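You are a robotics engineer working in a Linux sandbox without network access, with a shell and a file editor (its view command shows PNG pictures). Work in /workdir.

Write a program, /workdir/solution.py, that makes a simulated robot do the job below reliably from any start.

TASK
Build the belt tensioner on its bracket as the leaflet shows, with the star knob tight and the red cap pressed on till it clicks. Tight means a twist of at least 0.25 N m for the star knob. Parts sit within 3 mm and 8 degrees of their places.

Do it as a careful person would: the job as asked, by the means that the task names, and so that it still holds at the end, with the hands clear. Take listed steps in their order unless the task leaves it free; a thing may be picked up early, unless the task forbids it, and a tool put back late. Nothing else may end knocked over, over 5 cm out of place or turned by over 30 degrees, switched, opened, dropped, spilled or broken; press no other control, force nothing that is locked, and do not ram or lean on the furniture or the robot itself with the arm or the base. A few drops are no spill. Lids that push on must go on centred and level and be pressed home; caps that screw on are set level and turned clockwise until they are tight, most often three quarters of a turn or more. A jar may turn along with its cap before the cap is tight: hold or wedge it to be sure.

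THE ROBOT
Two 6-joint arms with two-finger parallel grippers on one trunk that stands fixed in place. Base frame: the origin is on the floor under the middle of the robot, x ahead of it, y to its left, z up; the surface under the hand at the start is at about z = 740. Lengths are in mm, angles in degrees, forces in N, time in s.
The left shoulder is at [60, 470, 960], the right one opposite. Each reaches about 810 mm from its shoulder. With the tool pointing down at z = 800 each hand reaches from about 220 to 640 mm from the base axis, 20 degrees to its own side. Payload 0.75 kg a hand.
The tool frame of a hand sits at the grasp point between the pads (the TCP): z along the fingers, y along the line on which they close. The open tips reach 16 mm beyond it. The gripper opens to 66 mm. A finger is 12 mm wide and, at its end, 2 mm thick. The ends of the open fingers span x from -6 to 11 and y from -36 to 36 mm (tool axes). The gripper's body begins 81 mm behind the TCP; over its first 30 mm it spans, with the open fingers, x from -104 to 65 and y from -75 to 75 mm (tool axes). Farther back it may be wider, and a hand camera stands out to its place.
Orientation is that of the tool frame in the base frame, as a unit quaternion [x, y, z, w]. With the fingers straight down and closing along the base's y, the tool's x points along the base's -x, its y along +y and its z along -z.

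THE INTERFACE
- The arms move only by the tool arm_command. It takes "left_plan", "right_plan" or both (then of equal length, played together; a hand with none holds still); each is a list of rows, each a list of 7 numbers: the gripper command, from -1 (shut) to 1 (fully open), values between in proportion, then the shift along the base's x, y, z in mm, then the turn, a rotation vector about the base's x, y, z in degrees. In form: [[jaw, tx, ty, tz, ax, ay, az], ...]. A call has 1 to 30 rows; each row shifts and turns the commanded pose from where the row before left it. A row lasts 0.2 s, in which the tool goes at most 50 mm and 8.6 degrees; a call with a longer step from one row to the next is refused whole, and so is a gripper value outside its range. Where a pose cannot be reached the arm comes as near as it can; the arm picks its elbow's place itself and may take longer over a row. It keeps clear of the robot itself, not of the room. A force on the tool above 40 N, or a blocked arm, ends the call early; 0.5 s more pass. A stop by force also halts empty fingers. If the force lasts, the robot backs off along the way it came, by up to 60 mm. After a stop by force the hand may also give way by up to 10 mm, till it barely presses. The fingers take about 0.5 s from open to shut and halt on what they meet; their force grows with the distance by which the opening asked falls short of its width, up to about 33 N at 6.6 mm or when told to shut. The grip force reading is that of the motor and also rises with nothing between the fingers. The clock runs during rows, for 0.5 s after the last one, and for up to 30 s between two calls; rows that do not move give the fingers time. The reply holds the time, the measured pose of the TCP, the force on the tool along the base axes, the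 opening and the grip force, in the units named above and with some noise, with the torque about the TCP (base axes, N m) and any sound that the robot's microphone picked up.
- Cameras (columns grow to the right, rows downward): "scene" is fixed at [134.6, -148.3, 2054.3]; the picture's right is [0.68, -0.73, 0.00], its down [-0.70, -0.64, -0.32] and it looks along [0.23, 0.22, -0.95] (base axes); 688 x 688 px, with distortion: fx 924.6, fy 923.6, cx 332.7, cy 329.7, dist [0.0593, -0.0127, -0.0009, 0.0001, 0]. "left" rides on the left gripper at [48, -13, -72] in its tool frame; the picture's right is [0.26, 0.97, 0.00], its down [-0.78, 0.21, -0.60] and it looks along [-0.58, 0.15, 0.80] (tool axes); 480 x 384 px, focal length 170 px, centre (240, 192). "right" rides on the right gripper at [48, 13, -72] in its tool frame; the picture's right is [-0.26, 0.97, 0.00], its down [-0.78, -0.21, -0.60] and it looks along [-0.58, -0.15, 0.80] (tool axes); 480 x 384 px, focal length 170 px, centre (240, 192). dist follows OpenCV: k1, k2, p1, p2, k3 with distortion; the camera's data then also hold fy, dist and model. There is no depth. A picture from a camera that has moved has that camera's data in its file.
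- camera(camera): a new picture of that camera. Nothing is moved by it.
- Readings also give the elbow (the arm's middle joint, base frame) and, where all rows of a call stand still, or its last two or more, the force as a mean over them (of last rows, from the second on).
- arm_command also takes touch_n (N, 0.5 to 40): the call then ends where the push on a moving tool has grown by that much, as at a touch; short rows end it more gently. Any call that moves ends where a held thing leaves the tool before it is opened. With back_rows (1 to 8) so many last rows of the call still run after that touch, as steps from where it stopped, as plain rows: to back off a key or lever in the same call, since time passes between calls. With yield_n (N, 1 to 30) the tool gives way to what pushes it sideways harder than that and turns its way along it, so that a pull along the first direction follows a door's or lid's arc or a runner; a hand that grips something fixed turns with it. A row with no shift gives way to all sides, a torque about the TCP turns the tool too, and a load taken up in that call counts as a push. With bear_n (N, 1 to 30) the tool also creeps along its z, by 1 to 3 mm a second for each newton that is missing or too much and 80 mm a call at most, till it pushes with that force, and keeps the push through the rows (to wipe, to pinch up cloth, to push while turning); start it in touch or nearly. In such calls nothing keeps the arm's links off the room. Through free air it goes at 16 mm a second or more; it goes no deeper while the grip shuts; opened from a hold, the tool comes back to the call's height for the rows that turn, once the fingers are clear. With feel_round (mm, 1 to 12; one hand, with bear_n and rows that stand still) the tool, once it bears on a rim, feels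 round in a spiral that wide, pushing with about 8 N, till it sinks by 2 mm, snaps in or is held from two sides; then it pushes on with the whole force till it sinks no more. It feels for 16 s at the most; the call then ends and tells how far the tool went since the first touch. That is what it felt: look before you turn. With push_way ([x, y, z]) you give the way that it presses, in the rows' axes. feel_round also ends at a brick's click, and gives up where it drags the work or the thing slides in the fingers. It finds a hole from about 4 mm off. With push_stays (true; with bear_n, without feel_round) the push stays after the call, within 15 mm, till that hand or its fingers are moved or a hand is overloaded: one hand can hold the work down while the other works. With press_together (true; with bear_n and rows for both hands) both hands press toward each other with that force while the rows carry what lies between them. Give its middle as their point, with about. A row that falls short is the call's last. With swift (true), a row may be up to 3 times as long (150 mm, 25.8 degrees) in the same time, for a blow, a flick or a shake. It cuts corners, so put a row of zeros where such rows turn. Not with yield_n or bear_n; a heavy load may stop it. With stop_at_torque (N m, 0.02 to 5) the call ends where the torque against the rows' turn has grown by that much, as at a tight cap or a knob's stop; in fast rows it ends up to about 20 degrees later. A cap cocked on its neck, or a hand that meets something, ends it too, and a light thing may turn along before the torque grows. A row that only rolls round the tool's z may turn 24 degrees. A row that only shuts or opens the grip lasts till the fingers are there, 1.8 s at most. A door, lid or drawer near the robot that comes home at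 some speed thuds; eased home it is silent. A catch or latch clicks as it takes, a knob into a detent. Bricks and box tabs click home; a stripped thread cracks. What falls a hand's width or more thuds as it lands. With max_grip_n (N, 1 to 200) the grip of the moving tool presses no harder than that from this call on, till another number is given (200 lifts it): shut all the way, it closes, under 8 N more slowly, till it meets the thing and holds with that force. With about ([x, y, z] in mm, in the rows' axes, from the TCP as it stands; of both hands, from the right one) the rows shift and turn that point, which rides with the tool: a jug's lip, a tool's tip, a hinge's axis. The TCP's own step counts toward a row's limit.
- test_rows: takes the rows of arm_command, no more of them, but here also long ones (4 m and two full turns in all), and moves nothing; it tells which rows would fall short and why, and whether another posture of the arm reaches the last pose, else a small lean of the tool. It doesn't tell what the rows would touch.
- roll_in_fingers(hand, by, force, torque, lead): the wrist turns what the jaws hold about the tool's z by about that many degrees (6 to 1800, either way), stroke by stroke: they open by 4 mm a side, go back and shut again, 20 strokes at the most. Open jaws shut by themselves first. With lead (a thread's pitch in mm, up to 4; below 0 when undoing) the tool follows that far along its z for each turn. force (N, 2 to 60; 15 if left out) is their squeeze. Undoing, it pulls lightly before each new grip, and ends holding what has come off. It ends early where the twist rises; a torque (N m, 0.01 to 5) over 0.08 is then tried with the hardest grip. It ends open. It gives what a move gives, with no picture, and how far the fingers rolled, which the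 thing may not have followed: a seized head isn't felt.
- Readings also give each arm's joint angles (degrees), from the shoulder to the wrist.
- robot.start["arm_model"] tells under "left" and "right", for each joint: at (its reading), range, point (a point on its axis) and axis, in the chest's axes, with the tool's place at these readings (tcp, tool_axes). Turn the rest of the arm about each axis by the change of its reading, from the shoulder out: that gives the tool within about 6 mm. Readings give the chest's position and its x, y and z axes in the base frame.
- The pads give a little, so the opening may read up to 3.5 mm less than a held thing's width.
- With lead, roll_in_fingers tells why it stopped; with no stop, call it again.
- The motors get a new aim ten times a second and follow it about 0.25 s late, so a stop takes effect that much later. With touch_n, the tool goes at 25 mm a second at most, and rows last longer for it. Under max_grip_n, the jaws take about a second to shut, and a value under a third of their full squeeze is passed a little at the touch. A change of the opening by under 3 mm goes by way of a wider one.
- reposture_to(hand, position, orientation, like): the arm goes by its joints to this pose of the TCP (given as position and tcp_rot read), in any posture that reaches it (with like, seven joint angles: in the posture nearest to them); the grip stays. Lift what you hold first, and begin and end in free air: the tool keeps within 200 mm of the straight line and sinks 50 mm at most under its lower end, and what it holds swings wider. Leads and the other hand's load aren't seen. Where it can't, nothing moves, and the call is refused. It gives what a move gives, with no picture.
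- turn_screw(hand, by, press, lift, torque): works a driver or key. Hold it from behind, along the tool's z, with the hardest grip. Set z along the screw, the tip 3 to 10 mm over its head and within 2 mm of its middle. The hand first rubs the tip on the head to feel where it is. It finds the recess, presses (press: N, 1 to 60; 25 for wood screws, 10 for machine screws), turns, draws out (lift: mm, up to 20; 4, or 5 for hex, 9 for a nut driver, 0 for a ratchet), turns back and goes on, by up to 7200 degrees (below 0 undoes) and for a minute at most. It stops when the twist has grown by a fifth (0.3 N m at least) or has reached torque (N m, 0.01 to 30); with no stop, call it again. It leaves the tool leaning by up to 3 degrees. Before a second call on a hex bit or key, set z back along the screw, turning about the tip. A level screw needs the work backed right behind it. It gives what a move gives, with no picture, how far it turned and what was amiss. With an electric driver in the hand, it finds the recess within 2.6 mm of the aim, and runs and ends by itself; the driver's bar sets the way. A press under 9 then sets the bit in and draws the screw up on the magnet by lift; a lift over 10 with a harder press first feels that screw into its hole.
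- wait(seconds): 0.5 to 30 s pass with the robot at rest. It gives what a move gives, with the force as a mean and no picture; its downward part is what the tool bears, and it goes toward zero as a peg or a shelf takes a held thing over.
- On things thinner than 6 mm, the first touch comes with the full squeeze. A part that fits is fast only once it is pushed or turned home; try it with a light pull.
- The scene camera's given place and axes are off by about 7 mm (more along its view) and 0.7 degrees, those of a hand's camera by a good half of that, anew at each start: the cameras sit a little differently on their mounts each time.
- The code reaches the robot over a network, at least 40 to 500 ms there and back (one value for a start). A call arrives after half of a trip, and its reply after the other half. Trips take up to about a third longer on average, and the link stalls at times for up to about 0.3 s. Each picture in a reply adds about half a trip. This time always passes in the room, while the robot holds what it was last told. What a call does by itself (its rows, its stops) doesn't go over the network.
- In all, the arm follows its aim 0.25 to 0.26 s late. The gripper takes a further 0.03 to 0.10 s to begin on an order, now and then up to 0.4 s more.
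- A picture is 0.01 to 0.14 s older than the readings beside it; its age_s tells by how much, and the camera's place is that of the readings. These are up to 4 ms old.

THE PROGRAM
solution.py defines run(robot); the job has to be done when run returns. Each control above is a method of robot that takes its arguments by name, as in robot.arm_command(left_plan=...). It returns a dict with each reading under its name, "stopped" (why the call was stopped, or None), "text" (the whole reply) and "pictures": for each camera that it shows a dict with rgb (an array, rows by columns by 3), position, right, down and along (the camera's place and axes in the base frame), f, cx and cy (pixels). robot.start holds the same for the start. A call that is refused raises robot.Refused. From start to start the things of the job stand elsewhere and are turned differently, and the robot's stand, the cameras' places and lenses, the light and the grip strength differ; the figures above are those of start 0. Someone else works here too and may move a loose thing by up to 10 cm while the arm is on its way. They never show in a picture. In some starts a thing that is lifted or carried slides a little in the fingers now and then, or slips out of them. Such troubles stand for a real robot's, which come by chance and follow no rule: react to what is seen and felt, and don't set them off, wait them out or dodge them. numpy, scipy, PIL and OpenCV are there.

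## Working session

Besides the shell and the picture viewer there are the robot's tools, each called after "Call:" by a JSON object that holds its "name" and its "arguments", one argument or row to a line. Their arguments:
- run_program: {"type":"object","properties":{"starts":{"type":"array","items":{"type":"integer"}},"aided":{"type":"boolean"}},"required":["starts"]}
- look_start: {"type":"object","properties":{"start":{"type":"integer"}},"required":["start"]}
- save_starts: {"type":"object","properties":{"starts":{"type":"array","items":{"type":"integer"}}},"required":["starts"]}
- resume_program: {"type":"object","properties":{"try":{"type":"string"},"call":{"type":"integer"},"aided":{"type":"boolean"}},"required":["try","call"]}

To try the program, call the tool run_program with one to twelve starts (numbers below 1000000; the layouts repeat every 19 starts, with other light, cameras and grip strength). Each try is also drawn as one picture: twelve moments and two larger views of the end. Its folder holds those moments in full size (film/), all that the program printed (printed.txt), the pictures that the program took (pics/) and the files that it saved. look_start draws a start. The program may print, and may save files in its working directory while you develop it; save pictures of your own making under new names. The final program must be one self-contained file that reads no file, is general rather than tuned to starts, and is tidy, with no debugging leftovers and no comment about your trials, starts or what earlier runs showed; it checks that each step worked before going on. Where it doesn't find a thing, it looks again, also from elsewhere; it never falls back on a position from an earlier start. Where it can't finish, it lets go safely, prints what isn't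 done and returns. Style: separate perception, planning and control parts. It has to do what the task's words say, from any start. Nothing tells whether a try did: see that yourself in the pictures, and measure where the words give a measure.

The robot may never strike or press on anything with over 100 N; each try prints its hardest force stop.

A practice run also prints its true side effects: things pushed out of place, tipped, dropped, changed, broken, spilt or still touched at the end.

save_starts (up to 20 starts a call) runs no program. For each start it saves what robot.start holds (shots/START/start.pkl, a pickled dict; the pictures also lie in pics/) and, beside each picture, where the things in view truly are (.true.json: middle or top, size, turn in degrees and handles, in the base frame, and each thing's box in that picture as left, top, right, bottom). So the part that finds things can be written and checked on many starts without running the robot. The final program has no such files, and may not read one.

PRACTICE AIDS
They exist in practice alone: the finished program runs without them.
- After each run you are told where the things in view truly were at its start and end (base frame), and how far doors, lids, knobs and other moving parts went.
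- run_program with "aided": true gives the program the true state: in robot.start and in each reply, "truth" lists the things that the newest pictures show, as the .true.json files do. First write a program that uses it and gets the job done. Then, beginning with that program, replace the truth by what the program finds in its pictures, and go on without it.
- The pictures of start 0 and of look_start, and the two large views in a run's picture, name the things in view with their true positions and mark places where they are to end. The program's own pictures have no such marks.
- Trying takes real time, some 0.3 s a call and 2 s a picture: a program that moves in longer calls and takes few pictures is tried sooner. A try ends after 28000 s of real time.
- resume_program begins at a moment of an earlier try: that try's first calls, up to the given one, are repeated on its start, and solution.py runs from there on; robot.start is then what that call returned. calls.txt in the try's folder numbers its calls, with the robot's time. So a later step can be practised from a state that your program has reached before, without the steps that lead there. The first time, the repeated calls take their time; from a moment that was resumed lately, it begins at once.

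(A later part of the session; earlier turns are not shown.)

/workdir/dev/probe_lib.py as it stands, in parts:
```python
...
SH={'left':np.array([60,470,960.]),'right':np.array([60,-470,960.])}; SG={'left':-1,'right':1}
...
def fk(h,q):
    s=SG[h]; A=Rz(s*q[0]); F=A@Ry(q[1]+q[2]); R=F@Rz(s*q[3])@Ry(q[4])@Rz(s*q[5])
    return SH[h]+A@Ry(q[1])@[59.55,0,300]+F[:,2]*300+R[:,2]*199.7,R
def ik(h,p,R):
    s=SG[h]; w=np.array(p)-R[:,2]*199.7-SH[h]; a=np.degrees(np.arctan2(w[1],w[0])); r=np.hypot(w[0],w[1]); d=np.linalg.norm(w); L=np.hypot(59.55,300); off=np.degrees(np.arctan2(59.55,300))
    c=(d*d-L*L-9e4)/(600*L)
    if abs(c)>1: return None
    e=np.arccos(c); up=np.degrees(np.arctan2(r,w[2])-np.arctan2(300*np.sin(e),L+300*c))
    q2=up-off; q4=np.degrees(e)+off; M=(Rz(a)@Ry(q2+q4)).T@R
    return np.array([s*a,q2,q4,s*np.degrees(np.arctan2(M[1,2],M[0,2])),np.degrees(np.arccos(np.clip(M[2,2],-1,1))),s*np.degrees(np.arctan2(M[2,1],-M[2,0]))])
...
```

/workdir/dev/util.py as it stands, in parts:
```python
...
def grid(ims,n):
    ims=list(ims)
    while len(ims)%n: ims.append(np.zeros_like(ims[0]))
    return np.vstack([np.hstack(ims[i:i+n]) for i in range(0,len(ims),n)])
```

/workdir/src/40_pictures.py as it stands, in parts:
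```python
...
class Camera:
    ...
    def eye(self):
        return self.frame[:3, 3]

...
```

```bash
cd /workdir && cat dev/probe_lib.py dev/util.py dev/test_scene.py dev/cal_kin.py dev/cal_finger.py dev/cal_bracket.py
```

```text
import numpy as np, pickle, time
from scipy.spatial.transform import Rotation as Rot
def Rz(a): c,s=np.cos(np.radians(a)),np.sin(np.radians(a)); return np.array([[c,-s,0],[s,c,0],[0,0,1]])
def Ry(a): c,s=np.cos(np.radians(a)),np.sin(np.radians(a)); return np.array([[c,0,s],[0,1,0],[-s,0,c]])
def Rx(a): c,s=np.cos(np.radians(a)),np.sin(np.radians(a)); return np.array([[1,0,0],[0,c,-s],[0,s,c]])
SH={'left':np.array([60,470,960.]),'right':np.array([60,-470,960.])}; SG={'left':-1,'right':1}
LO=np.array([-175,-104,2,-175,-105,-175.]);HI=np.array([175,70,178,175,126,175.])
def fk(h,q):
    s=SG[h]; A=Rz(s*q[0]); F=A@Ry(q[1]+q[2]); R=F@Rz(s*q[3])@Ry(q[4])@Rz(s*q[5])
    return SH[h]+A@Ry(q[1])@[59.55,0,300]+F[:,2]*300+R[:,2]*199.7,R
def ik(h,p,R):
    s=SG[h]; w=np.array(p)-R[:,2]*199.7-SH[h]; a=np.degrees(np.arctan2(w[1],w[0])); r=np.hypot(w[0],w[1]); d=np.linalg.norm(w); L=np.hypot(59.55,300); off=np.degrees(np.arctan2(59.55,300))
    c=(d*d-L*L-9e4)/(600*L)
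    if abs(c)>1: return None
    e=np.arccos(c); up=np.degrees(np.arctan2(r,w[2])-np.arctan2(300*np.sin(e),L+300*c))
    q2=up-off; q4=np.degrees(e)+off; M=(Rz(a)@Ry(q2+q4)).T@R
    return np.array([s*a,q2,q4,s*np.degrees(np.arctan2(M[1,2],M[0,2])),np.degrees(np.arccos(np.clip(M[2,2],-1,1))),s*np.degrees(np.arctan2(M[2,1],-M[2,0]))])
def lean(h,p,tilt,off=0,roll=0):
    a=np.degrees(np.arctan2(p[1]-SH[h][1],p[0]-SH[h][0]))
    return Rz(a+off)@Ry(180-tilt)@Rz(roll)
class B:
    def __init__(s,robot):
        s.r=robot; s.last=robot.start; s.log=[('start','',{},robot.start,None)]; s.jaw={'left':1.,'right':1.}
        s.cmd={h:s.pose(h) for h in SH}
    def pose(s,h):
        return np.array(s.last[h+'_position']),Rot.from_quat(s.last[h+'_tcp_rot']).as_matrix()
    def q(s,h): return ik(h,*s.pose(h))
    def call(s,name,tag='',**k):
        t=time.time(); o=getattr(s.r,name)(**k)
        if 'left_position' in o: s.last=o
        s.log.append((name,tag,k,{**s.last,**o},dict(s.cmd)))
        s.dt=time.time()-t
        ex={a:b for a,b in o.items() if not a.startswith(('left_','right_','chest','text','truth','pict','time_s','taken')) and 'allow' not in a and b is not None}
        if ex: print('  !',name,ex)
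        return o
    def send(s,h,poses,hold=0,tag='',**k):
        rows=[]; p0,R0=s.cmd[h]
        for p,R in poses:
            rows.append([s.jaw[h],*(p-p0),*Rot.from_matrix(R@R0.T).as_rotvec(degrees=True)]); p0,R0=p,R
        rows+=[[s.jaw[h],0,0,0,0,0,0]]*hold
        s.cmd[h]=(p0,R0)
        while rows:
            o=s.call('arm_command',tag,**{h+'_plan':[list(map(float,r)) for r in rows[:30]]},**k); rows=rows[30:]
        return o
    def goq(s,h,q,hold=0,**k):
        q=np.array(q,float); assert (q>LO+1.5).all() and (q<HI-1.5).all(),q
        q0=ik(h,*s.cmd[h]); n=1
        while True:
            P=[fk(h,q0+(q-q0)*t) for t in np.linspace(0,1,n+1)]
            if all(np.linalg.norm(a[0]-b[0])<45 and Rot.from_matrix(a[1]@b[1].T).magnitude()<np.radians(8.3) for a,b in zip(P,P[1:])): break
            n+=1
        o=s.send(h,P[1:],hold,**k)
        print(h,'q',np.round(q,1),'dq',np.round(s.q(h)-q,2),'dp',np.round(s.pose(h)[0]-P[-1][0],1),'F',o[h+'_force'],o[h+'_moment'],'t',o['time_s'],'dt %.1f'%s.dt)
        return o
    def go(s,h,p,R,**k): return s.goq(h,ik(h,p,R),**k)
    def pic(s,c,tag=''): return s.call('camera',tag,camera=c)['pictures'][c]
    def save(s,name='log.pkl'):
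        pickle.dump(s.log,open(name,'wb'))
import numpy as np, cv2, pickle, json
def proj(p,P):
    P=np.asarray(P,float)-p['position']
    x=P@p['right'];y=P@p['down'];z=P@p['along']; x=x/z;y=y/z
    if 'dist' in p:
        k1,k2,p1,p2,k3=p['dist']; r=x*x+y*y; g=1+k1*r+k2*r*r+k3*r**3
        x,y=x*g+2*p1*x*y+p2*(r+2*x*x),y*g+p1*(r+2*y*y)+2*p2*x*y
    return np.stack([p['f']*x+p['cx'],p.get('fy',p['f'])*y+p['cy']],-1)
def ortho(p,z,x0,x1,y0,y1,s=1):
    X,Y=np.meshgrid(np.arange(x1,x0,-s),np.arange(y1,y0,-s),indexing='ij')
    uv=proj(p,np.stack([X,Y,X*0+z],-1)).astype(np.float32)
    return cv2.remap(p['rgb'],uv[...,0],uv[...,1],cv2.INTER_CUBIC)
def truth(i):
    T={}
    for j in ([i,19] if i%19==0 else [i]):
      for c in ['scene','left','right']:
        for t in json.load(open(f'/workdir/shots/{j%19 if j!=19 else 19}/pics/000_{c}.true.json'))['things']:
            T[(t['name'],tuple(t['centre']))]=t
    return list(T.values())
def grid(ims,n):
    ims=list(ims)
    while len(ims)%n: ims.append(np.zeros_like(ims[0]))
    return np.vstack([np.hstack(ims[i:i+n]) for i in range(0,len(ims),n)])
import sys,time; sys.path.insert(0,'/workdir/dev')
from sol import *
from util import *
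ims=[]
for i in range(20):
    o=pickle.load(open(f'shots/{i}/start.pkl','rb')); t=time.time(); v=PlanView(Picture(o['pictures']['scene'])); b=v.bracket()
    P=v.parts(b if b is not None else pose((0,0,0))); T=truth(i); vis=[x for x in json.load(open(f'shots/{i}/pics/000_scene.true.json'))['things'] if 'box' in x]
    s=''; used=[]
    for p in P:
        m=[x for x in T if x['name']==p.kind.name and length(p.middle[:2]-x['centre'][:2])<35]
        if m: used.append(m[0]['centre']); s+=' %s%s'%(p.kind.name.split()[-1][:3],np.round(p.middle[:2]-m[0]['centre'][:2]).astype(int).tolist())+('y%d'%wrapped(heading(p.frame[:3,0])-m[0]['yaw']) if p.kind is ARM else '')
        else: s+=' FALSE:%s%s'%(p.kind.name,np.round(p.middle[:2]))
    print(i,None if b is None else np.round(b[:2,3]),s.replace(', ',','),'MISS',[x['name'].split()[-1] for x in vis if x['centre'] not in used],'%.1f'%(time.time()-t))
    im=np.zeros(v.red.shape+(3,),np.uint8)
    for m,c in((v.green,(0,120,0)),(v.grey,(128,128,128)),(v.white,(255,255,255)),(v.red,(0,0,255)),(v.gold,(0,200,255)),(v.blue,(255,0,0))): im[m]=c
    ims.append(cv2.resize(im[::-1,::-1],None,fx=.45,fy=.45,interpolation=cv2.INTER_AREA))
cv2.imwrite('view/a.png',grid(ims,4))
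src=open('/workdir/dev/cal_bracket.py').read()
src=src.replace("bx=35,by=75,bz=11,br=5,cy=-45,cx=0,cz=13,cr=8,sx=0,sy=0,sz=50,sr=3.5","bx=34.08,by=74.11,bz=10.92,br=4.76,cy=-42.1,cx=0,cz=13.48,cr=6.8,sx=0,sy=0,sz=41.8,sr=2.9").replace("zs=7.5,lx0=-40,lx1=-28,ly0=-77,ly1=-13","zs=6.58,lx0=-40.74,lx1=-29.36,ly0=-77.27,ly1=-12.82")
exec(src[:src.index('for rep in range(3)')])
from probe_lib import fk,ik
V=[v for v in V if np.median(abs(res(v,g,np.zeros(6))))<.2]
for key in sorted({(v['run'],v['h']) for v in V}):
    W=[v for v in V if (v['run'],v['h'])==key]; gg=dict(g); h=key[1]
    bundle(W,gg,['df','du','dv'])
    for srcname in('tcp','cam','joints'):
        Q=[]
        for v in W:
            o=v['o']; P=o['pictures'][h]
            T=tcp(o,h) if srcname=='tcp' else pose(P['position'],Rotation.from_matrix(np.array([P['right'],P['down'],P['along']]).T).as_matrix())@inverse(mount(h))
            Q.append(np.delete(o[h+'_joint angles'],2) if srcname=='joints' else ik(h,T[:3,3],T[:3,:3]))
        def f(x,raw=False):
            r=[]
            for v,q in zip(W,Q):
                s=np.sin(np.radians([q[1]+11,q[1]+q[2],q[1]+q[2]+q[4]]))
                qq=q+x[:6]+np.array([0,x[16]*(.55*s[0]+.35*s[1]+.1*s[2]),x[17]*(.8*s[1]+.2*s[2]),0,x[18]*s[2],0])
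                Tm=pose(*fk(h,qq))
                true=pose(np.r_[v['S'],740]+x[6:9],rot_z(x[9]))@inverse(v['T'])@inverse(nudged(mount(h),x[10:16]))
                r.append(difference(true,Tm))
            if raw: return np.array(r)
            return np.r_[(np.array(r)/[.2,.2,.2,.1,.1,.1]).ravel(),x/np.r_[[2]*6,20,20,3,.3,[2]*3,[.3]*3,2,2,2]]
        s=least_squares(f,np.zeros(19))
        print(key,srcname,np.round(s.x,2).tolist(),'rms',np.round(f(s.x,True).std(0),2))
        if srcname=='tcp' and key[0][-1]=='0': print(np.round(f(s.x,True),1).T)
import sys; sys.path.insert(0,'/workdir/dev')
from fit0 import *
from util import grid,proj
from scipy.optimize import least_squares
np.set_printoptions(linewidth=200,suppress=True,precision=2)
g=dict(x0=-6,x1=6,a=-.2,b=.2,t0=1,t=.45,y0=0,zt=16,c=0,e=0,as_=0,bs=0,xs=0,k=0)
def model(gap,g,h):
    E=[]
    for s in(-1,1):
        y=s*(gap/2+g['y0']); vis=s*(y-mount(h)[1,3])>3
        E.append(line((g['x0']+s*g['xs']+g['a']*2,y+s*g['c']*2,14),(g['x0']+s*g['xs']+(g['a']+s*g['as_'])*40,y+s*g['c']*40,-24),(0,-s,0),LIGHT if vis else -1,16))
        E.append(line((-4.5,y-s*g['e'],g['zt']),(4.5,y+s*g['e'],g['zt']),(0,-s,0),LIGHT if vis else -1,8))
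        E.append(line((g['x1']+g['b']*3,y+s*(g['t0']+3*g['t']),13),(g['x1']+(g['b']+s*g['bs'])*30,y+s*(g['t0']+30*g['t']),-14),(1,0,0),LIGHT,16))
    return np.vstack(E)
V=[]
for i in range(20):
    o=pickle.load(open(f'shots/{i}/start.pkl','rb'))
    for h in('left','right'): V.append(dict(key=(i,h),h=h,gap=66.,pic=Pic(o['pictures'][h])))
for run,i in(('004_start0',0),('004_start9',9)):
    for n,t,k,o,c in pickle.load(open(f'runs/{run}/log.pkl','rb')):
        if t=='jaw' and o[list(o['pictures'])[0]+'_finger_gap']>10:
            h=list(o['pictures'])[0]; V.append(dict(key=(i,h),h=h,gap=o[h+'_finger_gap'],pic=Pic(o['pictures'][h])))
keys=sorted({v['key'] for v in V}); X={k:np.zeros(9) for k in keys}; sig=np.array([2,2,2,.25,.25,.25,1.3,.4,.4]); gk=['x0','x1','a','b','t0','t','y0','zt','c','e','as_','bs','xs']
def uvs(v,g,x):
    T=inverse(nudged(mount(v['h']),x[:6])); p=v['pic']; p.f=169.8+x[6]; p.c=np.array([239.5,191.5])+x[7:]; return T,model(v['gap'],g,v['h'])
for reach in(9,6,4,3,2):
    for v in V:
        T,E=uvs(v,g,X[v['key']]); uv,t,n,ok=place(v['pic'],T,E); off,o2=search(v['pic'],uv,t,n,E[:,9]*0,reach,[20]); v.update(tgt=uv+off[:,None]*n,n=n,ok=ok&o2&(E[:,9]>=0))
    def res(k,g,x):
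        r=[]
        for v in V:
            if v['key']==k: T,E=uvs(v,g,x); r.append(((v['pic'].project(apply(T,E[:,:3]))-v['tgt'])*v['n']).sum(1)[v['ok']])
        return np.concatenate(r)
    for it in range(3):
        H=np.eye(len(gk))*1e-2;b=np.zeros(len(gk));S={}
        for k in keys:
            x=X[k]; r=res(k,g,x); w=1/(1+(r/(.2*reach))**2)/.16
            A=np.array([(res(k,g,x+e*1e-4)-r)/1e-4 for e in np.eye(9)]).T;B=np.array([(res(k,{**g,j:g[j]+1e-4},x)-r)/1e-4 for j in gk]).T
            Ai=np.linalg.inv(A.T@(A*w[:,None])+np.diag(1/sig**2));AB=A.T@(B*w[:,None]);ar=A.T@(w*r)+x/sig**2
            H+=B.T@(B*w[:,None])-AB.T@Ai@AB;b+=B.T@(w*r)-AB.T@Ai@ar;S[k]=(Ai,AB,ar)
        d=-np.linalg.solve(H,b)
        for j,e in zip(gk,d): g[j]+=e
        for k,(Ai,AB,ar) in S.items(): X[k]=X[k]-Ai@(ar+AB@d)
print({k:round(float(x),3) for k,x in g.items()},np.median(abs(np.concatenate([res(k,g,X[k]) for k in keys]))))
A=np.array(list(X.values())); print(A.mean(0),A.std(0),abs(A).max(0)); print(X[(0,'left')],X[(9,'left')],X[(9,'right')],sep='\n')

ims=[]
for v in V[-6:]:
    T,E=uvs(v,g,X[v['key']]); ims.append(draw(v['pic'],v['pic'].project(apply(T,E[:,:3])),v['ok'],3,(130,130,340,260)))
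cv2.imwrite('view/a.png',grid(ims,3))
import sys; sys.path.insert(0,'/workdir/dev')
from fit0 import *
from util import grid
from scipy.optimize import least_squares
G0=dict(zs=7.5,lx0=-40,lx1=-28,ly0=-77,ly1=-13,lz=8.2,bx=35,by=75,bz=11,br=5,cy=-45,cx=0,cz=13,cr=8,sx=0,sy=0,sz=50,sr=3.5,df=0,du=0,dv=0,k1=0,cu=0,cv=0,gb=0)
def model(eye,g=G0):
    E=[]
    for a,b,o,n in [((45,-125),(45,35),(1,0,0),40),((-45,-125),(-45,35),(-1,0,0),40),((-40,40),(40,40),(0,1,0),20),((-40,-130),(40,-130),(0,-1,0),20)]:
        E.append(line((*a,g['zs']),(*b,g['zs']),o,GREEN if (eye[:2]-a)@o[:2]<5 else -1,n))
    x0,x1,y0,y1,z=g['lx0'],g['lx1'],g['ly0'],g['ly1'],g['lz']
    E+=[line((x0,y0+2,z),(x0,y1-2,z),(1,0,0),LIGHT,20),line((x1,y0+2,z),(x1,y1-2,z),(-1,0,0),LIGHT,20),line((x0+1.5,y0,z),(x1-1.5,y0,z),(0,1,0),LIGHT,4),line((x0+1.5,y1,z),(x1-1.5,y1,z),(0,-1,0),LIGHT,4)]
    for sx in(-1,1):
        for sy in(-1,1): E.append(circle((sx*g['bx'],-45+sy*g['by'],g['bz']),g['br'],LIGHT,-1,18))
    E.append(circle((g['cx'],g['cy'],g['cz']),g['cr'],LIGHT,-1,24))
    E.append(circle((g['sx'],g['sy'],g['sz']),g['sr'],LIGHT,-1,12))
    return np.vstack(E)
V=[]
for run,S in (('004_start0',(503,145)),('004_start9',(530,-2))):
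    for n,t,k,o,c in pickle.load(open(f'runs/{run}/log.pkl','rb')):
        if t not in('view','joint'): continue
        h=list(o['pictures'])[0]; pic=Pic(o['pictures'][h]); T=inverse(tcp(o,h)@mount(h))@pose((*S,740))
        mask=cv2.dilate(cv2.morphologyEx((pic.ch[0]<75).astype(np.uint8),cv2.MORPH_OPEN,np.ones((5,5))),np.ones((11,11)))>0
        best=None
        for dz in(-12,0,12):
          for a in (-3,0,3):
            T1=nudged(T,np.array([0,0,dz,0,0,a]),np.zeros(3)); E=model(inverse(T1)[:3,3]); s,d=coarse(pic,T1,E[E[:,9]>=0],mask,30)
            if best is None or s>best[0]: best=(s,shifted(T1,np.r_[d,0]*apply(T1,(0,-45,8))[2]/pic.f))
        T1,tgt,nn,ok,r=fit(pic,best[1],model,mask,np.array([20,20,20,5,5,5.]),(8,6,4,3,3))
        V.append(dict(run=run,S=S,h=h,o=o,pic=pic,T=T1,tgt=tgt,n=nn,ok=ok,mask=mask,tag=t))
g=dict(G0); keys=[k for k in G0 if k not in('lz','gb')]
def res(v,g,x):
    T=nudged(v['T'],x); E=model(inverse(v['T'])[:3,3],g); P=apply(T,E[:,:3]); xy=P[:,:2]/P[:,2:]; xy=xy*(1+g['k1']*(xy**2).sum(1))[:,None]
    uv=xy*(v['pic'].f+g['df'])+v['pic'].c+[g['du'],g['dv']]+(E[:,9:]>0)*[g['cu'],g['cv']]
    return (((uv-v['tgt'])*v['n']).sum(1)+g['gb']*(E[:,9]>0))[v['ok']]
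def bundle(V,g,keys):
    for it in range(6):
        H=np.eye(len(keys))*1e-3; b=np.zeros(len(keys)); S=[]
        for v in V:
            z=np.zeros(6); r=res(v,g,z); w=1/(1+(r/.3)**2)
            A=np.array([(res(v,g,e*1e-4)-r)/1e-4 for e in np.eye(6)]).T; B=np.array([(res(v,{**g,k:g[k]+1e-4},z)-r)/1e-4 for k in keys]).T
            Ai=np.linalg.inv(A.T@(A*w[:,None])+1e-3*np.eye(6)); AB=A.T@(B*w[:,None]); ar=A.T@(w*r)
            H+=B.T@(B*w[:,None])-AB.T@Ai@AB; b+=B.T@(w*r)-AB.T@Ai@ar; S.append((Ai,AB,ar))
        d=-np.linalg.solve(H,b)
        for k,e in zip(keys,d): g[k]+=e
        for v,(Ai,AB,ar) in zip(V,S): v['T']=nudged(v['T'],-Ai@(ar+AB@d))
    print({k:round(float(g[k]),3) for k in keys})
for rep in range(3):
    bundle(V,g,[k for k in keys if k not in('df','du','dv','k1','cu','cv')])
    for v in V: v['T'],v['tgt'],v['n'],v['ok'],r=fit(v['pic'],v['T'],lambda e:model(e,g),v['mask'],np.array([20,20,20,5,5,5.]),(3,2,2))
cv2.imwrite('view/a.png',grid([draw(v['pic'],v['pic'].project(apply(v['T'],model(np.zeros(3),g)[:,:3])),v['ok'],3,(130,30,330,230)) for v in [V[i] for i in (2,7,9,10,11,30)]],3))
for v in V:
    true=pose((*v['S'],740))@inverse(v['T'])@inverse(mount(v['h']))
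    print(v['run'][-2:],v['h'][0],v['tag'],np.delete(v['o'][v['h']+'_joint angles'],2),np.round(difference(true,tcp(v['o'],v['h'])),1),v['ok'].sum(),'%.2f'%np.median(abs(res(v,g,np.zeros(6)))))
pickle.dump([{k:v[k] for k in('run','S','h','T','tag')}|{'o':{k:x for k,x in v['o'].items() if k!='pictures'}} for v in V],open('dev/poses.pkl','wb'))
for key in sorted({(v['run'],v['h']) for v in V}):
    bundle([dict(v) for v in V if (v['run'],v['h'])==key],dict(g),['df','du','dv','k1','cu','cv','gb'])
bundle(V,g,keys)
```

```bash
cd /workdir && ls start0 start0/pics runs/006_start1 runs/006_start1/pics; cat shots/0/pics/000_scene.true.json | head -150; python3 -c "
import pickle
L=pickle.load(open('runs/006_start1/log.pkl','rb'))
for i,(n,t,k,o,c) in enumerate(L):
    if n=='camera': print(i,n,t,k)
"
```

```text
runs/006_start1:
calls.txt
film
film.png
log.pkl
pics
printed.txt
solution.py

runs/006_start1/pics:
000_left.json
000_left.png
000_right.json
000_right.png
000_scene.json
000_scene.png
004_scene.json
004_scene.png
007_left.json
007_left.png
009_left.json
009_left.png
014_left.json
014_left.png
016_left.json
016_left.png
021_left.json
021_left.png
023_left.json
023_left.png
028_left.json
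028_left.png
030_left.json
030_left.png
034_left.json
034_left.png
037_left.json
037_left.png
043_left.json
043_left.png
045_left.json
045_left.png
049_left.json
049_left.png
051_left.json
051_left.png
054_left.json
054_left.png
057_left.json
057_left.png
060_left.json
060_left.png
062_left.json
062_left.png
066_left.json
066_left.png
068_left.json
068_left.png
074_right.json
074_right.png
076_right.json
076_right.png
081_right.json
081_right.png
083_right.json
083_right.png
090_right.json
090_right.png
092_right.json
092_right.png
095_right.json
095_right.png
098_right.json
098_right.png

start0:
pics

start0/pics:
000_left.json
000_left.png
000_right.json
000_right.png
000_scene.json
000_scene.png
{"time_s": 0.0, "things": [{"name": "flanged bush", "centre": [408.0, 126.0, 750.0], "size": [32.0, 32.0, 19.0], "yaw": 137.0, "tilt": 0, "foot_top_z": [740.0, 759.0], "box": [304, 362, 326, 384]}, {"name": "tensioner arm", "centre": [625.0, 157.0, 771.0], "size": [127.0, 34.0, 63.0], "yaw": -90.0, "tilt": 0, "foot_top_z": [740.0, 803.0], "box": [359, 226, 437, 296]}, {"name": "axle spacer", "centre": [456.0, -21.0, 745.0], "size": [19.0, 19.0, 10.0], "yaw": -93.0, "tilt": 0, "foot_top_z": [740.0, 750.0]}, {"name": "sealed bearing", "centre": [433.0, 35.0, 745.0], "size": [32.0, 32.0, 10.0], "yaw": -161.0, "tilt": 0, "foot_top_z": [740.0, 750.0], "box": [361, 390, 383, 413]}, {"name": "flanged idler", "centre": [611.0, 4.0, 755.0], "size": [56.0, 56.0, 30.0], "yaw": -109.0, "tilt": 0, "foot_top_z": [740.0, 770.0], "box": [448, 308, 489, 350]}, {"name": "sealed bearing", "centre": [503.0, -132.0, 745.0], "size": [32.0, 32.0, 10.0], "yaw": 87.0, "tilt": 0, "foot_top_z": [740.0, 750.0], "box": [480, 434, 503, 456]}, {"name": "star knob", "centre": [336.0, 283.0, 752.0], "size":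 [37.0, 37.0, 23.0], "yaw": 171.0, "tilt": 0, "foot_top_z": [740.0, 763.0], "box": [192, 321, 216, 349]}, {"name": "retaining cap", "centre": [383.0, -249.0, 747.0], "size": [26.0, 26.0, 15.0], "yaw": 125.0, "tilt": 0, "foot_top_z": [740.0, 755.0], "box": [498, 555, 513, 576]}]}3 camera clear {'camera': 'scene'}
6 camera bush1 {'camera': 'left'}
8 camera bush1 {'camera': 'left'}
12 camera bearing1 {'camera': 'left'}
14 camera bearing1 {'camera': 'left'}
18 camera stud {'camera': 'left'}
20 camera stud {'camera': 'left'}
24 camera knob1 {'camera': 'left'}
26 camera knob1 {'camera': 'left'}
30 camera arm1 {'camera': 'left'}
32 camera arm1 {'camera': 'left'}
37 camera bush1 {'camera': 'left'}
39 camera bush1 {'camera': 'left'}
42 camera bearing1 {'camera': 'left'}
44 camera bearing1 {'camera': 'left'}
47 camera stud {'camera': 'left'}
49 camera stud {'camera': 'left'}
52 camera knob1 {'camera': 'left'}
54 camera knob1 {'camera': 'left'}
57 camera arm1 {'camera': 'left'}
59 camera arm1 {'camera': 'left'}
64 camera spacer0 {'camera': 'right'}
66 camera spacer0 {'camera': 'right'}
70 camera idler0 {'camera': 'right'}
72 camera idler0 {'camera': 'right'}
77 camera spacer0 {'camera': 'right'}
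79 camera spacer0 {'camera': 'right'}
82 camera idler0 {'camera': 'right'}
84 camera idler0 {'camera': 'right'}
```

View /workdir/start0/pics/000_scene.png

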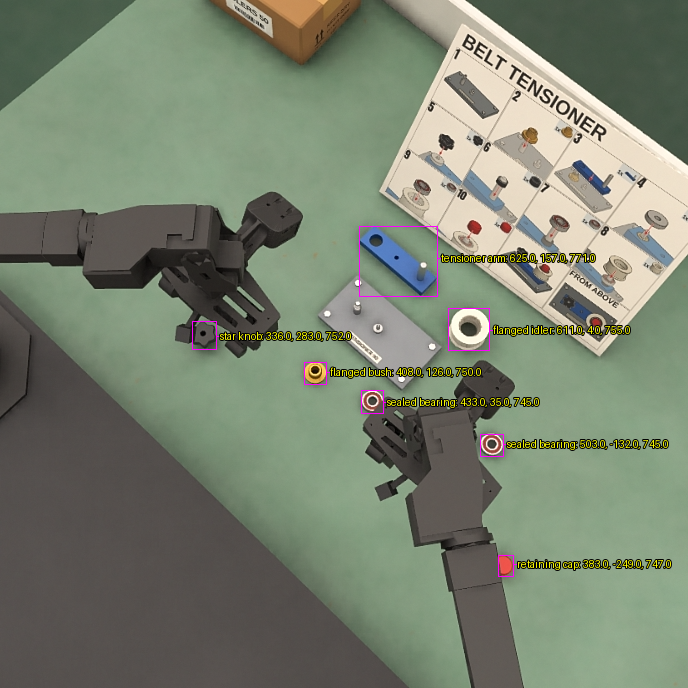

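```bash
cd /workdir && cat > dev/an3.py <<'EOF'
import sys; sys.path.insert(0,'/workdir/dev')
from util import *
L=pickle.load(open('runs/006_start1/log.pkl','rb'))
ims=[]
for i in (8,14,20,26,32,66,72,39,44,54,59,84):
    o=L[i][3]; p=list(o['pictures'].values())[0]
    im=cv2.resize(p['rgb'][20:300,80:400,::-1],None,fx=1.5,fy=1.5,interpolation=cv2.INTER_CUBIC)
    cv2.putText(im,f'{i} {L[i][1]}',(5,15),0,.5,(0,0,255))
    ims.append(im)
cv2.imwrite('view/a.png',grid(ims,4))
print(L[8][3]['truth'])
EOF
python3 dev/an3.py
```

```text
[{'name': 'flanged bush', 'centre': [392.0, 263.0, 750.0], 'size': [32.0, 32.0, 19.0], 'yaw': 119.0, 'tilt': 0, 'foot_top_z': [740.0, 759.0]}, {'name': 'tensioner arm', 'centre': [573.0, 404.0, 771.0], 'size': [127.0, 34.0, 63.0], 'yaw': 45.0, 'tilt': 0, 'foot_top_z': [740.0, 803.0]}, {'name': 'clamp washer', 'centre': [676.0, 212.0, 744.0], 'size': [34.0, 34.0, 8.0], 'yaw': -52.0, 'tilt': 0, 'foot_top_z': [740.0, 748.0]}, {'name': 'axle spacer', 'centre': [370.0, -147.0, 745.0], 'size': [19.0, 19.0, 10.0], 'yaw': 133.0, 'tilt': 0, 'foot_top_z': [740.0, 750.0]}, {'name': 'sealed bearing', 'centre': [434.0, -57.0, 745.0], 'size': [32.0, 32.0, 10.0], 'yaw': -134.0, 'tilt': 0, 'foot_top_z': [740.0, 750.0]}, {'name': 'flanged idler', 'centre': [600.0, -150.0, 755.0], 'size': [56.0, 56.0, 30.0], 'yaw': -53.0, 'tilt': 0, 'foot_top_z': [740.0, 770.0]}, {'name': 'sealed bearing', 'centre': [398.0, 165.0, 745.0], 'size': [32.0, 32.0, 10.0], 'yaw': 81.0, 'tilt': 0, 'foot_top_z': [740.0, 750.0]}, {'name': 'star knob', 'centre': [552.0, 307.0, 752.0], 'size': [37.0, 37.0, 23.0], 'yaw': 164.0, 'tilt': 0, 'foot_top_z': [740.0, 763.0]}, {'name': 'retaining cap', 'centre': [610.0, 95.0, 747.0], 'size': [26.0, 26.0, 15.0], 'yaw': -53.0, 'tilt': 0, 'foot_top_z':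 [740.0, 755.0]}]
```

View /workdir/view/a.png

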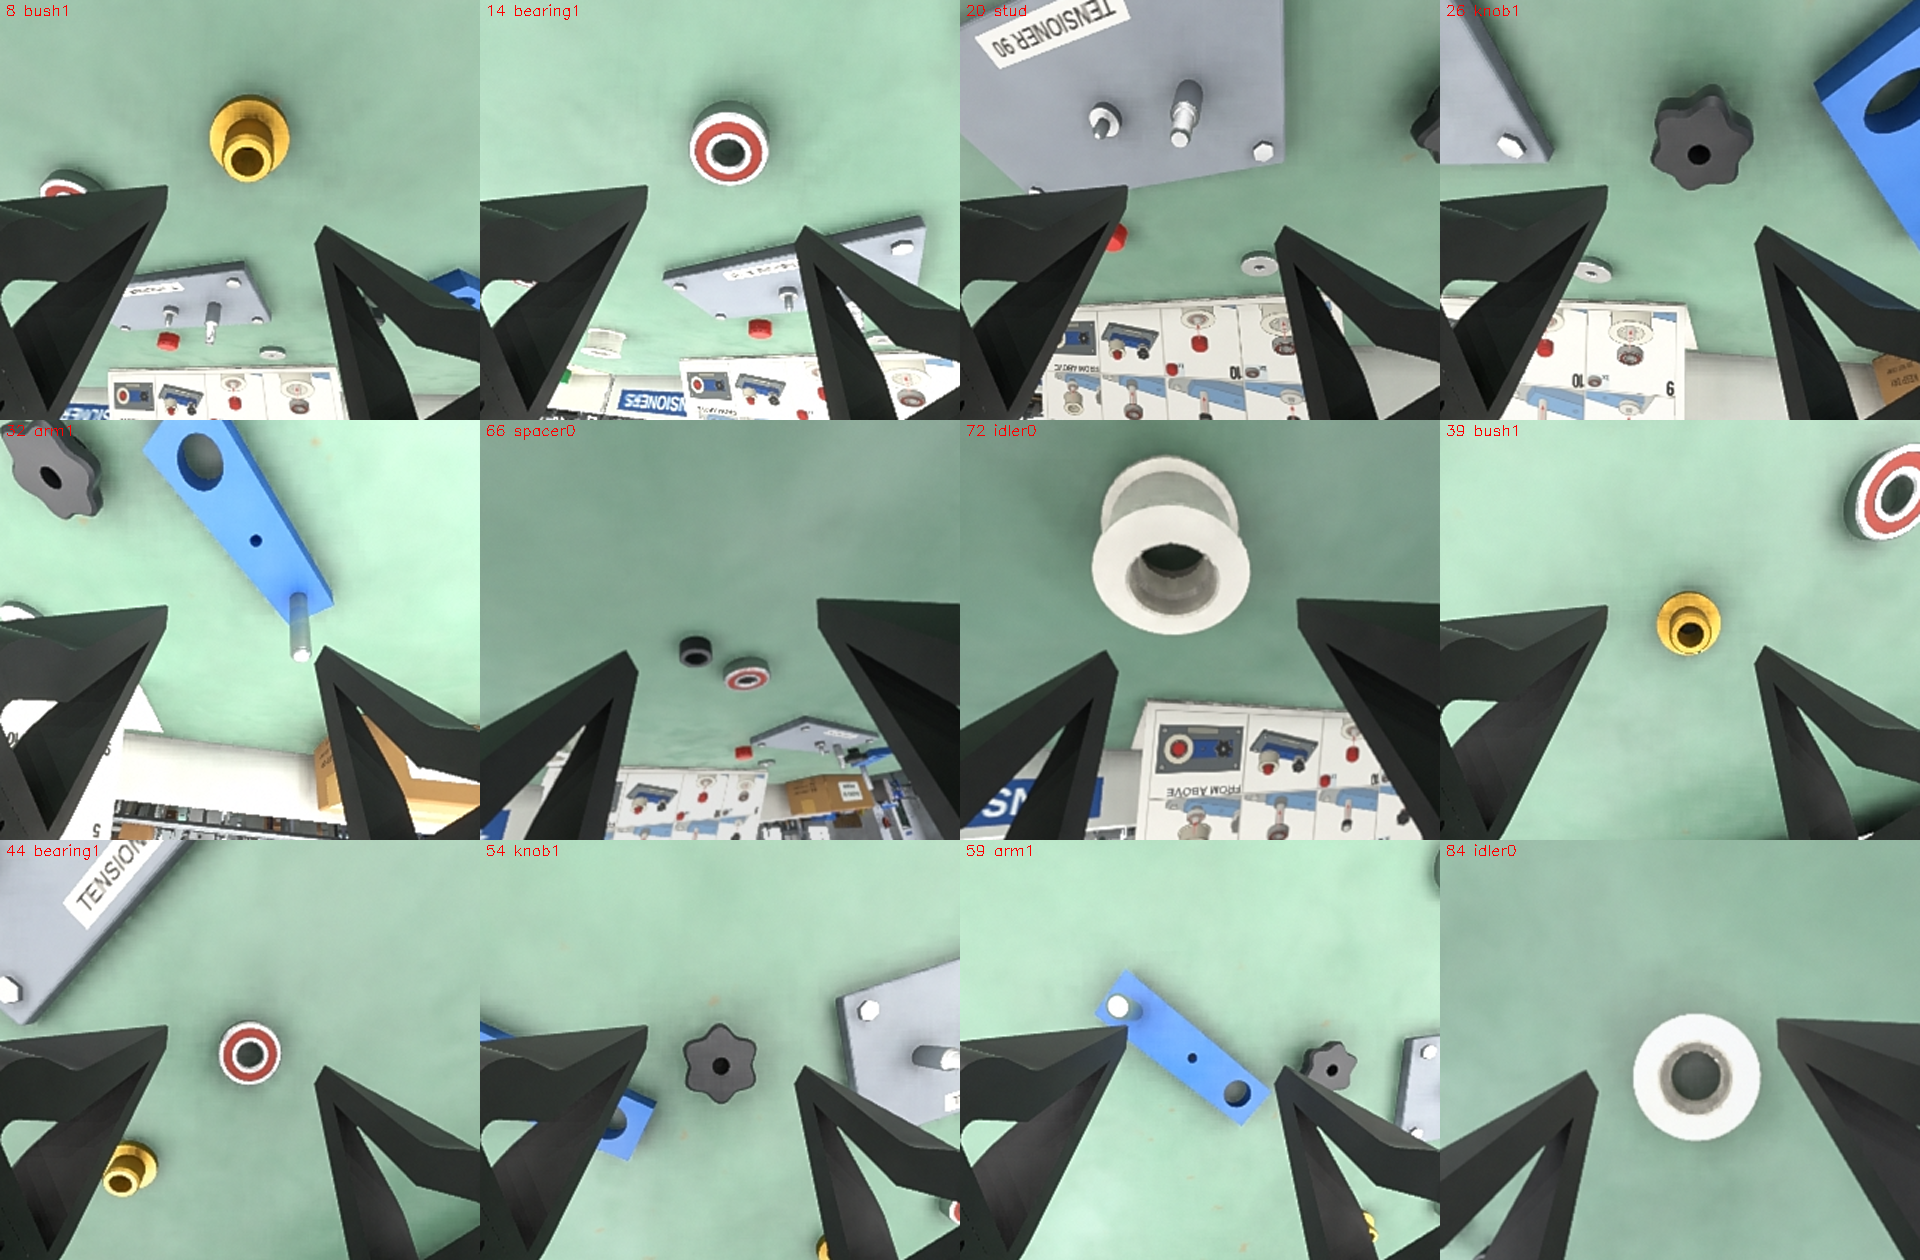

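```bash
cd /workdir && cat dev/an2.py; sed -n '/^def run/,$p' runs/008_start9/solution.py; cut -c1-170 runs/008_start9/printed.txt | head -70
```

```text
import sys; sys.path.insert(0,'/workdir/dev')
from fit0 import *
from probe_lib import fk,ik
from scipy.optimize import least_squares
np.set_printoptions(linewidth=200,suppress=True,precision=2,floatmode='fixed',sign=' ')
def jac(h,q):
    T=pose(*fk(h,q)); return np.array([difference(pose(*fk(h,q+e*.01)),T)/.01*np.r_[[.0573]*3,1,1,1] for e in np.eye(6)]).T
for run,h in (('007_start9','left'),('007_start2','left'),('006_start1','left'),('006_start1','right'),('004_start0','left'),('004_start9','left'),('004_start9','right')):
    D=[]
    for n,t,k,o,c in pickle.load(open(f'runs/{run}/log.pkl','rb')):
        if n!='arm_command' or h+'_plan' not in k or len(k[h+'_plan'])==30: continue
        q=np.delete(o[h+'_joint angles'],2); D.append((q,c[h],jac(h,q).T@np.r_[o[h+'_force'],o[h+'_moment']]))
    def f(x,raw=0):
        r=[];L=[]
        for q,c,tau in D:
            lag=q-ik(h,c[0]+x[:3],c[1]@turn(x[3:6])); s=np.sin(np.radians([q[1]+11,q[1]+q[2],q[1]+q[2]+q[4]]))
            sag=np.array([0,x[12]*(.55*s[0]+.35*s[1]+.1*s[2]),x[13]*(.8*s[1]+.2*s[2]),0,x[14]*s[2],0])
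            r.append(lag-sag-tau*x[6:12]); L.append(lag)
        return (np.array(r),np.array(L)) if raw else np.r_[np.ravel(r),x*.01]
    s=least_squares(f,np.zeros(15)); r,L=f(s.x,1)
    print(run,h,'off',s.x[:6],'deg/Nm',s.x[6:12],'sag',s.x[12:]); print('    rms',r.std(0),'lag lo',np.percentile(L,8,0),'hi',np.percentile(L,92,0))
    print('    tau lo',np.percentile([d[2] for d in D],8,0),'hi',np.percentile([d[2] for d in D],92,0))
def run(robot):
    b=B(robot)
    for h in SH: b.cmd[h]=(b.cmd[h][0]+[0,0,10],Ry(180))
    try: work(b,robot)
    finally: b.save()
    print(' '*3000)
def work(b,robot):
    PARK=[-10,-10,100,0,90,0]
    b.goq('right',PARK); b.goq('left',PARK[:5]+[155]); h='left'
    q=np.array([35,40,62,7,48,155.])
    b.goq(h,q); b.send(h,[],2); b.pic(h,'ini')
    for k in range(12):
        q=q+[.04,0,0,.12,.1,0]; b.send(h,[fk(h,q)]); b.pic(h,'tiny')
    for k in range(8):
        d=np.array([.5,.0,.6,1,1,1])*(1 if k<4 else -1); d[1]=-.6 if k<4 else .9
        b.send(h,[fk(h,q+d*t/8) for t in range(1,9)]); q=q+d; b.pic(h,'slow')
    rng=np.random.default_rng(0)
    for A,tag in ((np.array([.5,1.5,.7,.8,.9,.8]),'dit'),(np.array([.5,-1.5,.7,.8,.9,.8]),'di2')):
      for i in range(7):
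        t=q+rng.normal(size=6)*[.2,.3,.3,.3,.3,.3]
        b.send(h,[fk(h,t+A*(1-k/16)*(-1)**k) for k in range(17)],swift=True); b.pic(h,tag)
    A=np.array([.8,2.5,1,1.2,1.5,1.2])
    for i in range(7):
        t=q+rng.normal(size=6)*[.2,.3,.3,.3,.3,.3]
        b.send(h,[fk(h,t-A*k) for k in (.5,1,1,.8,.6,.4,.25,.15,.07,0)]); b.pic(h,'run')
    b.goq(h,PARK[:5]+[155])
right q [-10. -10. 100.   0.  90.   0.] dq [-0.05  0.56  0.65  0.14 -0.16 -0.18] dp [-0.7  0.3 -6.4] F [7.1, -0.7, 2.6] [0.06, 0.09, 0.0] t 2.7 dt 1.6
left q [-10. -10. 100.   0.  90. 155.] dq [ 0.14  1.45  0.19 -0.3   0.06 -0.37] dp [ 1.6  0.6 -8.8] F [6.6, 1.8, 2.6] [-0.02, 0.18, -0.01] t 7.5 dt 2.5
left q [ 35.  40.  62.   7.  48. 155.] dq [ 0.24 -0.01  1.42 -0.52  0.34  0.16] dp [ -6.6   2.9 -10.3] F [-7.4, 4.6, 0.2] [0.14, 0.16, -0.01] t 11.1 dt 2.7
left q [-10. -10. 100.   0.  90. 155.] dq [ 0.53  0.99  0.57 -0.27 -0.68 -0.2 ] dp [ 2.4 -1.5 -8.3] F [5.3, 0.8, 1.7] [-0.02, -0.18, 0.03] t 145.2 dt 2.9
                                                                                                                                                                          
```

```bash
cd /workdir && cat > dev/an4.py <<'EOF'
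import sys; sys.path.insert(0,'/workdir/dev')
from probe_lib import *
np.set_printoptions(linewidth=200,suppress=True,precision=2)
for run in ('004_start0','004_start9','006_start1','007_start2','007_start9','008_start9'):
    L=pickle.load(open(f'runs/{run}/log.pkl','rb'))
    for h in SH:
        D=[];prev=None
        for n,t,k,o,c in L:
            if n!='arm_command' or h+'_plan' not in k: continue
            q=ik(h,np.array(o[h+'_position']),Rot.from_quat(o[h+'_tcp_rot']).as_matrix()); qc=ik(h,*c[h])
            if q is None or qc is None: continue
            p,R=fk(h,q); J=np.array([np.r_[(fk(h,q+e*1e-3)[0]-p)/1e3,Rot.from_matrix(fk(h,q+e*1e-3)[1]@R.T).as_rotvec()]/np.radians(1e-3) for e in np.eye(6)])
            tau=J@np.r_[o[h+'_force'],o[h+'_moment']]
            if prev is not None: D.append((q,q-prev,q-qc,tau))
            prev=q
        if len(D)<10: continue
        q,dq,lag,tau=[np.array(x) for x in zip(*D)]
        print(run,h,len(D))
        s=np.sin(np.radians([q[:,1]+11,q[:,1]+q[:,2],q[:,1]+q[:,2]+q[:,4]]))
        load=[0*s[0],.55*s[0]+.35*s[1]+.1*s[2],.8*s[1]+.2*s[2],0*s[0],s[2],0*s[0]]
        for j in range(6):
            m=abs(dq[:,j])>.3; d=np.sign(dq[m,j]); l=load[j][m]
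            if m.sum()<5: continue
            A=np.c_[1+0*l,l,d,d*l]; x=np.linalg.solve(A.T@A+1e-2*np.eye(4),A.T@lag[m,j])
            k=np.polyfit(lag[:,j],tau[:,j],1)
            print('   j',j,m.sum(),x,'rms %.2f'%(A@x-lag[m,j]).std(),'Nm/deg',k,'rms %.2f'%(np.polyval(k,lag[:,j])-tau[:,j]).std())
EOF
python3 dev/an4.py
```

```text
004_start0 left 36
   j 0 15 [0.24 0.   0.18 0.  ] rms 0.49 Nm/deg [-0.05 -0.03] rms 0.35
   j 1 13 [ 1.13 -0.94 -0.68 -0.33] rms 0.29 Nm/deg [0.34 0.14] rms 0.61
   j 2 21 [-1.87  2.58 -5.26  6.92] rms 0.90 Nm/deg [0.41 0.15] rms 1.30
   j 3 26 [-1.54  0.    0.28  0.  ] rms 3.39 Nm/deg [ 0.01 -0.01] rms 0.10
   j 4 23 [ 0.34  2.62  0.47 -1.77] rms 0.77 Nm/deg [-0.05  0.06] rms 0.95
   j 5 31 [1.39 0.   0.45 0.  ] rms 3.12 Nm/deg [-0.01  0.  ] rms 0.04
004_start9 left 25
   j 0 10 [0.44 0.   0.04 0.  ] rms 0.18 Nm/deg [ 1.74 -0.83] rms 0.32
   j 1 8 [-0.64  2.08 -0.89 -0.14] rms 0.18 Nm/deg [0.16 0.  ] rms 0.68
   j 2 15 [-1.37  1.28 -2.49  2.66] rms 0.51 Nm/deg [ 0.54 -0.34] rms 1.67
   j 3 13 [-1.63  0.   -0.22  0.  ] rms 0.34 Nm/deg [ 0.01 -0.01] rms 0.11
   j 4 15 [ 0.63  2.13  0.56 -2.18] rms 0.51 Nm/deg [ 0.39 -1.15] rms 1.32
   j 5 13 [ 1.56  0.   -0.01  0.  ] rms 0.59 Nm/deg [-0.01  0.01] rms 0.02
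004_start9 right 25
   j 0 10 [ 0.35  0.   -0.12  0.  ] rms 0.19 Nm/deg [-0.14  0.06] rms 0.42
   j 1 7 [-1.36  2.68 -2.48  1.82] rms 0.21 Nm/deg [-0.34  0.4 ] rms 0.73
   j 2 16 [-0.07 -0.69 -4.92  5.57] rms 0.57 Nm/deg [0.6  0.32] rms 1.84
   j 3 13 [-1.57  0.   -0.28  0.  ] rms 0.40 Nm/deg [0.01 0.02] rms 0.11
   j 4 17 [ 1.9  -0.49 -0.3   0.76] rms 0.37 Nm/deg [ 1.24 -2.09] rms 1.30
   j 5 12 [ 1.52  0.   -0.34  0.  ] rms 0.49 Nm/deg [-0.    0.01] rms 0.04
006_start1 left 38
   j 0 12 [-0.06  0.   -0.05  0.  ] rms 0.15 Nm/deg [ 0.35 -0.04] rms 0.29
   j 1 37 [-0.44  1.08 -1.16  0.37] rms 0.24 Nm/deg [0.71 0.14] rms 0.74
   j 2 35 [ 1.62 -2.37 -0.5  -0.08] rms 0.38 Nm/deg [1.82 0.19] rms 0.92
   j 3 26 [-0.08  0.   -0.14  0.  ] rms 0.58 Nm/deg [ 0.01 -0.02] rms 0.06
   j 4 35 [ 1.39 -0.4  -0.36  0.29] rms 0.31 Nm/deg [-0.57  0.65] rms 0.81
   j 5 30 [-0.07  0.    0.01  0.  ] rms 0.64 Nm/deg [-0.01 -0.  ] rms 0.05
006_start1 right 17
   j 0 7 [0.23 0.   0.08 0.  ] rms 0.31 Nm/deg [-0.12  0.08] rms 0.27
   j 1 16 [-1.14  2.05 -1.28  0.37] rms 0.37 Nm/deg [ 0.46 -0.  ] rms 0.78
   j 2 16 [ 1.98 -3.4  -0.41 -0.18] rms 0.54 Nm/deg [1.19 0.77] rms 1.14
   j 3 15 [ 0.    0.   -0.13  0.  ] rms 1.10 Nm/deg [0.03 0.01] rms 0.07
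   j 4 16 [ 2.11 -0.59 -0.39 -0.04] rms 0.42 Nm/deg [-0.1   0.12] rms 0.95
   j 5 15 [-0.11  0.    0.02  0.  ] rms 1.15 Nm/deg [-0.01 -0.  ] rms 0.03
007_start2 left 34
   j 2 23 [ 0.78 -1.87 -1.42  1.68] rms 0.25 Nm/deg [2.19 1.59] rms 1.04
   j 3 16 [-0.65  0.    0.    0.  ] rms 0.17 Nm/deg [0.06 0.02] rms 0.08
   j 4 22 [ 1.36  0.33  0.05 -0.79] rms 0.16 Nm/deg [ 0.79 -1.41] rms 0.70
   j 5 9 [ 0.52  0.   -0.03  0.  ] rms 0.17 Nm/deg [ 0.08 -0.05] rms 0.04
007_start9 left 34
   j 1 6 [ 0.43  0.38 -0.6  -0.49] rms 0.15 Nm/deg [ 1.19 -0.51] rms 0.62
   j 2 15 [ 0.3  -0.47  1.21 -1.41] rms 0.26 Nm/deg [0.79 0.17] rms 1.12
   j 3 17 [-0.69  0.    0.06  0.  ] rms 0.22 Nm/deg [-0.05 -0.07] rms 0.10
   j 4 19 [ 1.14  0.45 -0.34  0.06] rms 0.14 Nm/deg [ 0.71 -1.02] rms 0.71
   j 5 11 [ 0.36  0.   -0.01  0.  ] rms 0.18 Nm/deg [ 0.07 -0.03] rms 0.03
008_start9 left 44
   j 0 20 [ 0.17  0.   -0.03  0.  ] rms 0.13 Nm/deg [ 0.87 -0.08] rms 0.33
   j 1 15 [ 0.31  0.38 -0.99  1.17] rms 0.61 Nm/deg [ 0.73 -0.59] rms 0.73
   j 2 22 [-0.44  1.49 -0.22  0.22] rms 0.31 Nm/deg [ 2.14 -1.55] rms 1.32
   j 3 24 [-0.57  0.   -0.01  0.  ] rms 0.20 Nm/deg [0.05 0.03] rms 0.09
   j 4 19 [-0.21  0.24 -0.46  1.09] rms 0.27 Nm/deg [2.04 0.52] rms 0.86
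   j 5 19 [ 0.03  0.   -0.02  0.  ] rms 0.23 Nm/deg [ 0.01 -0.01] rms 0.03
```

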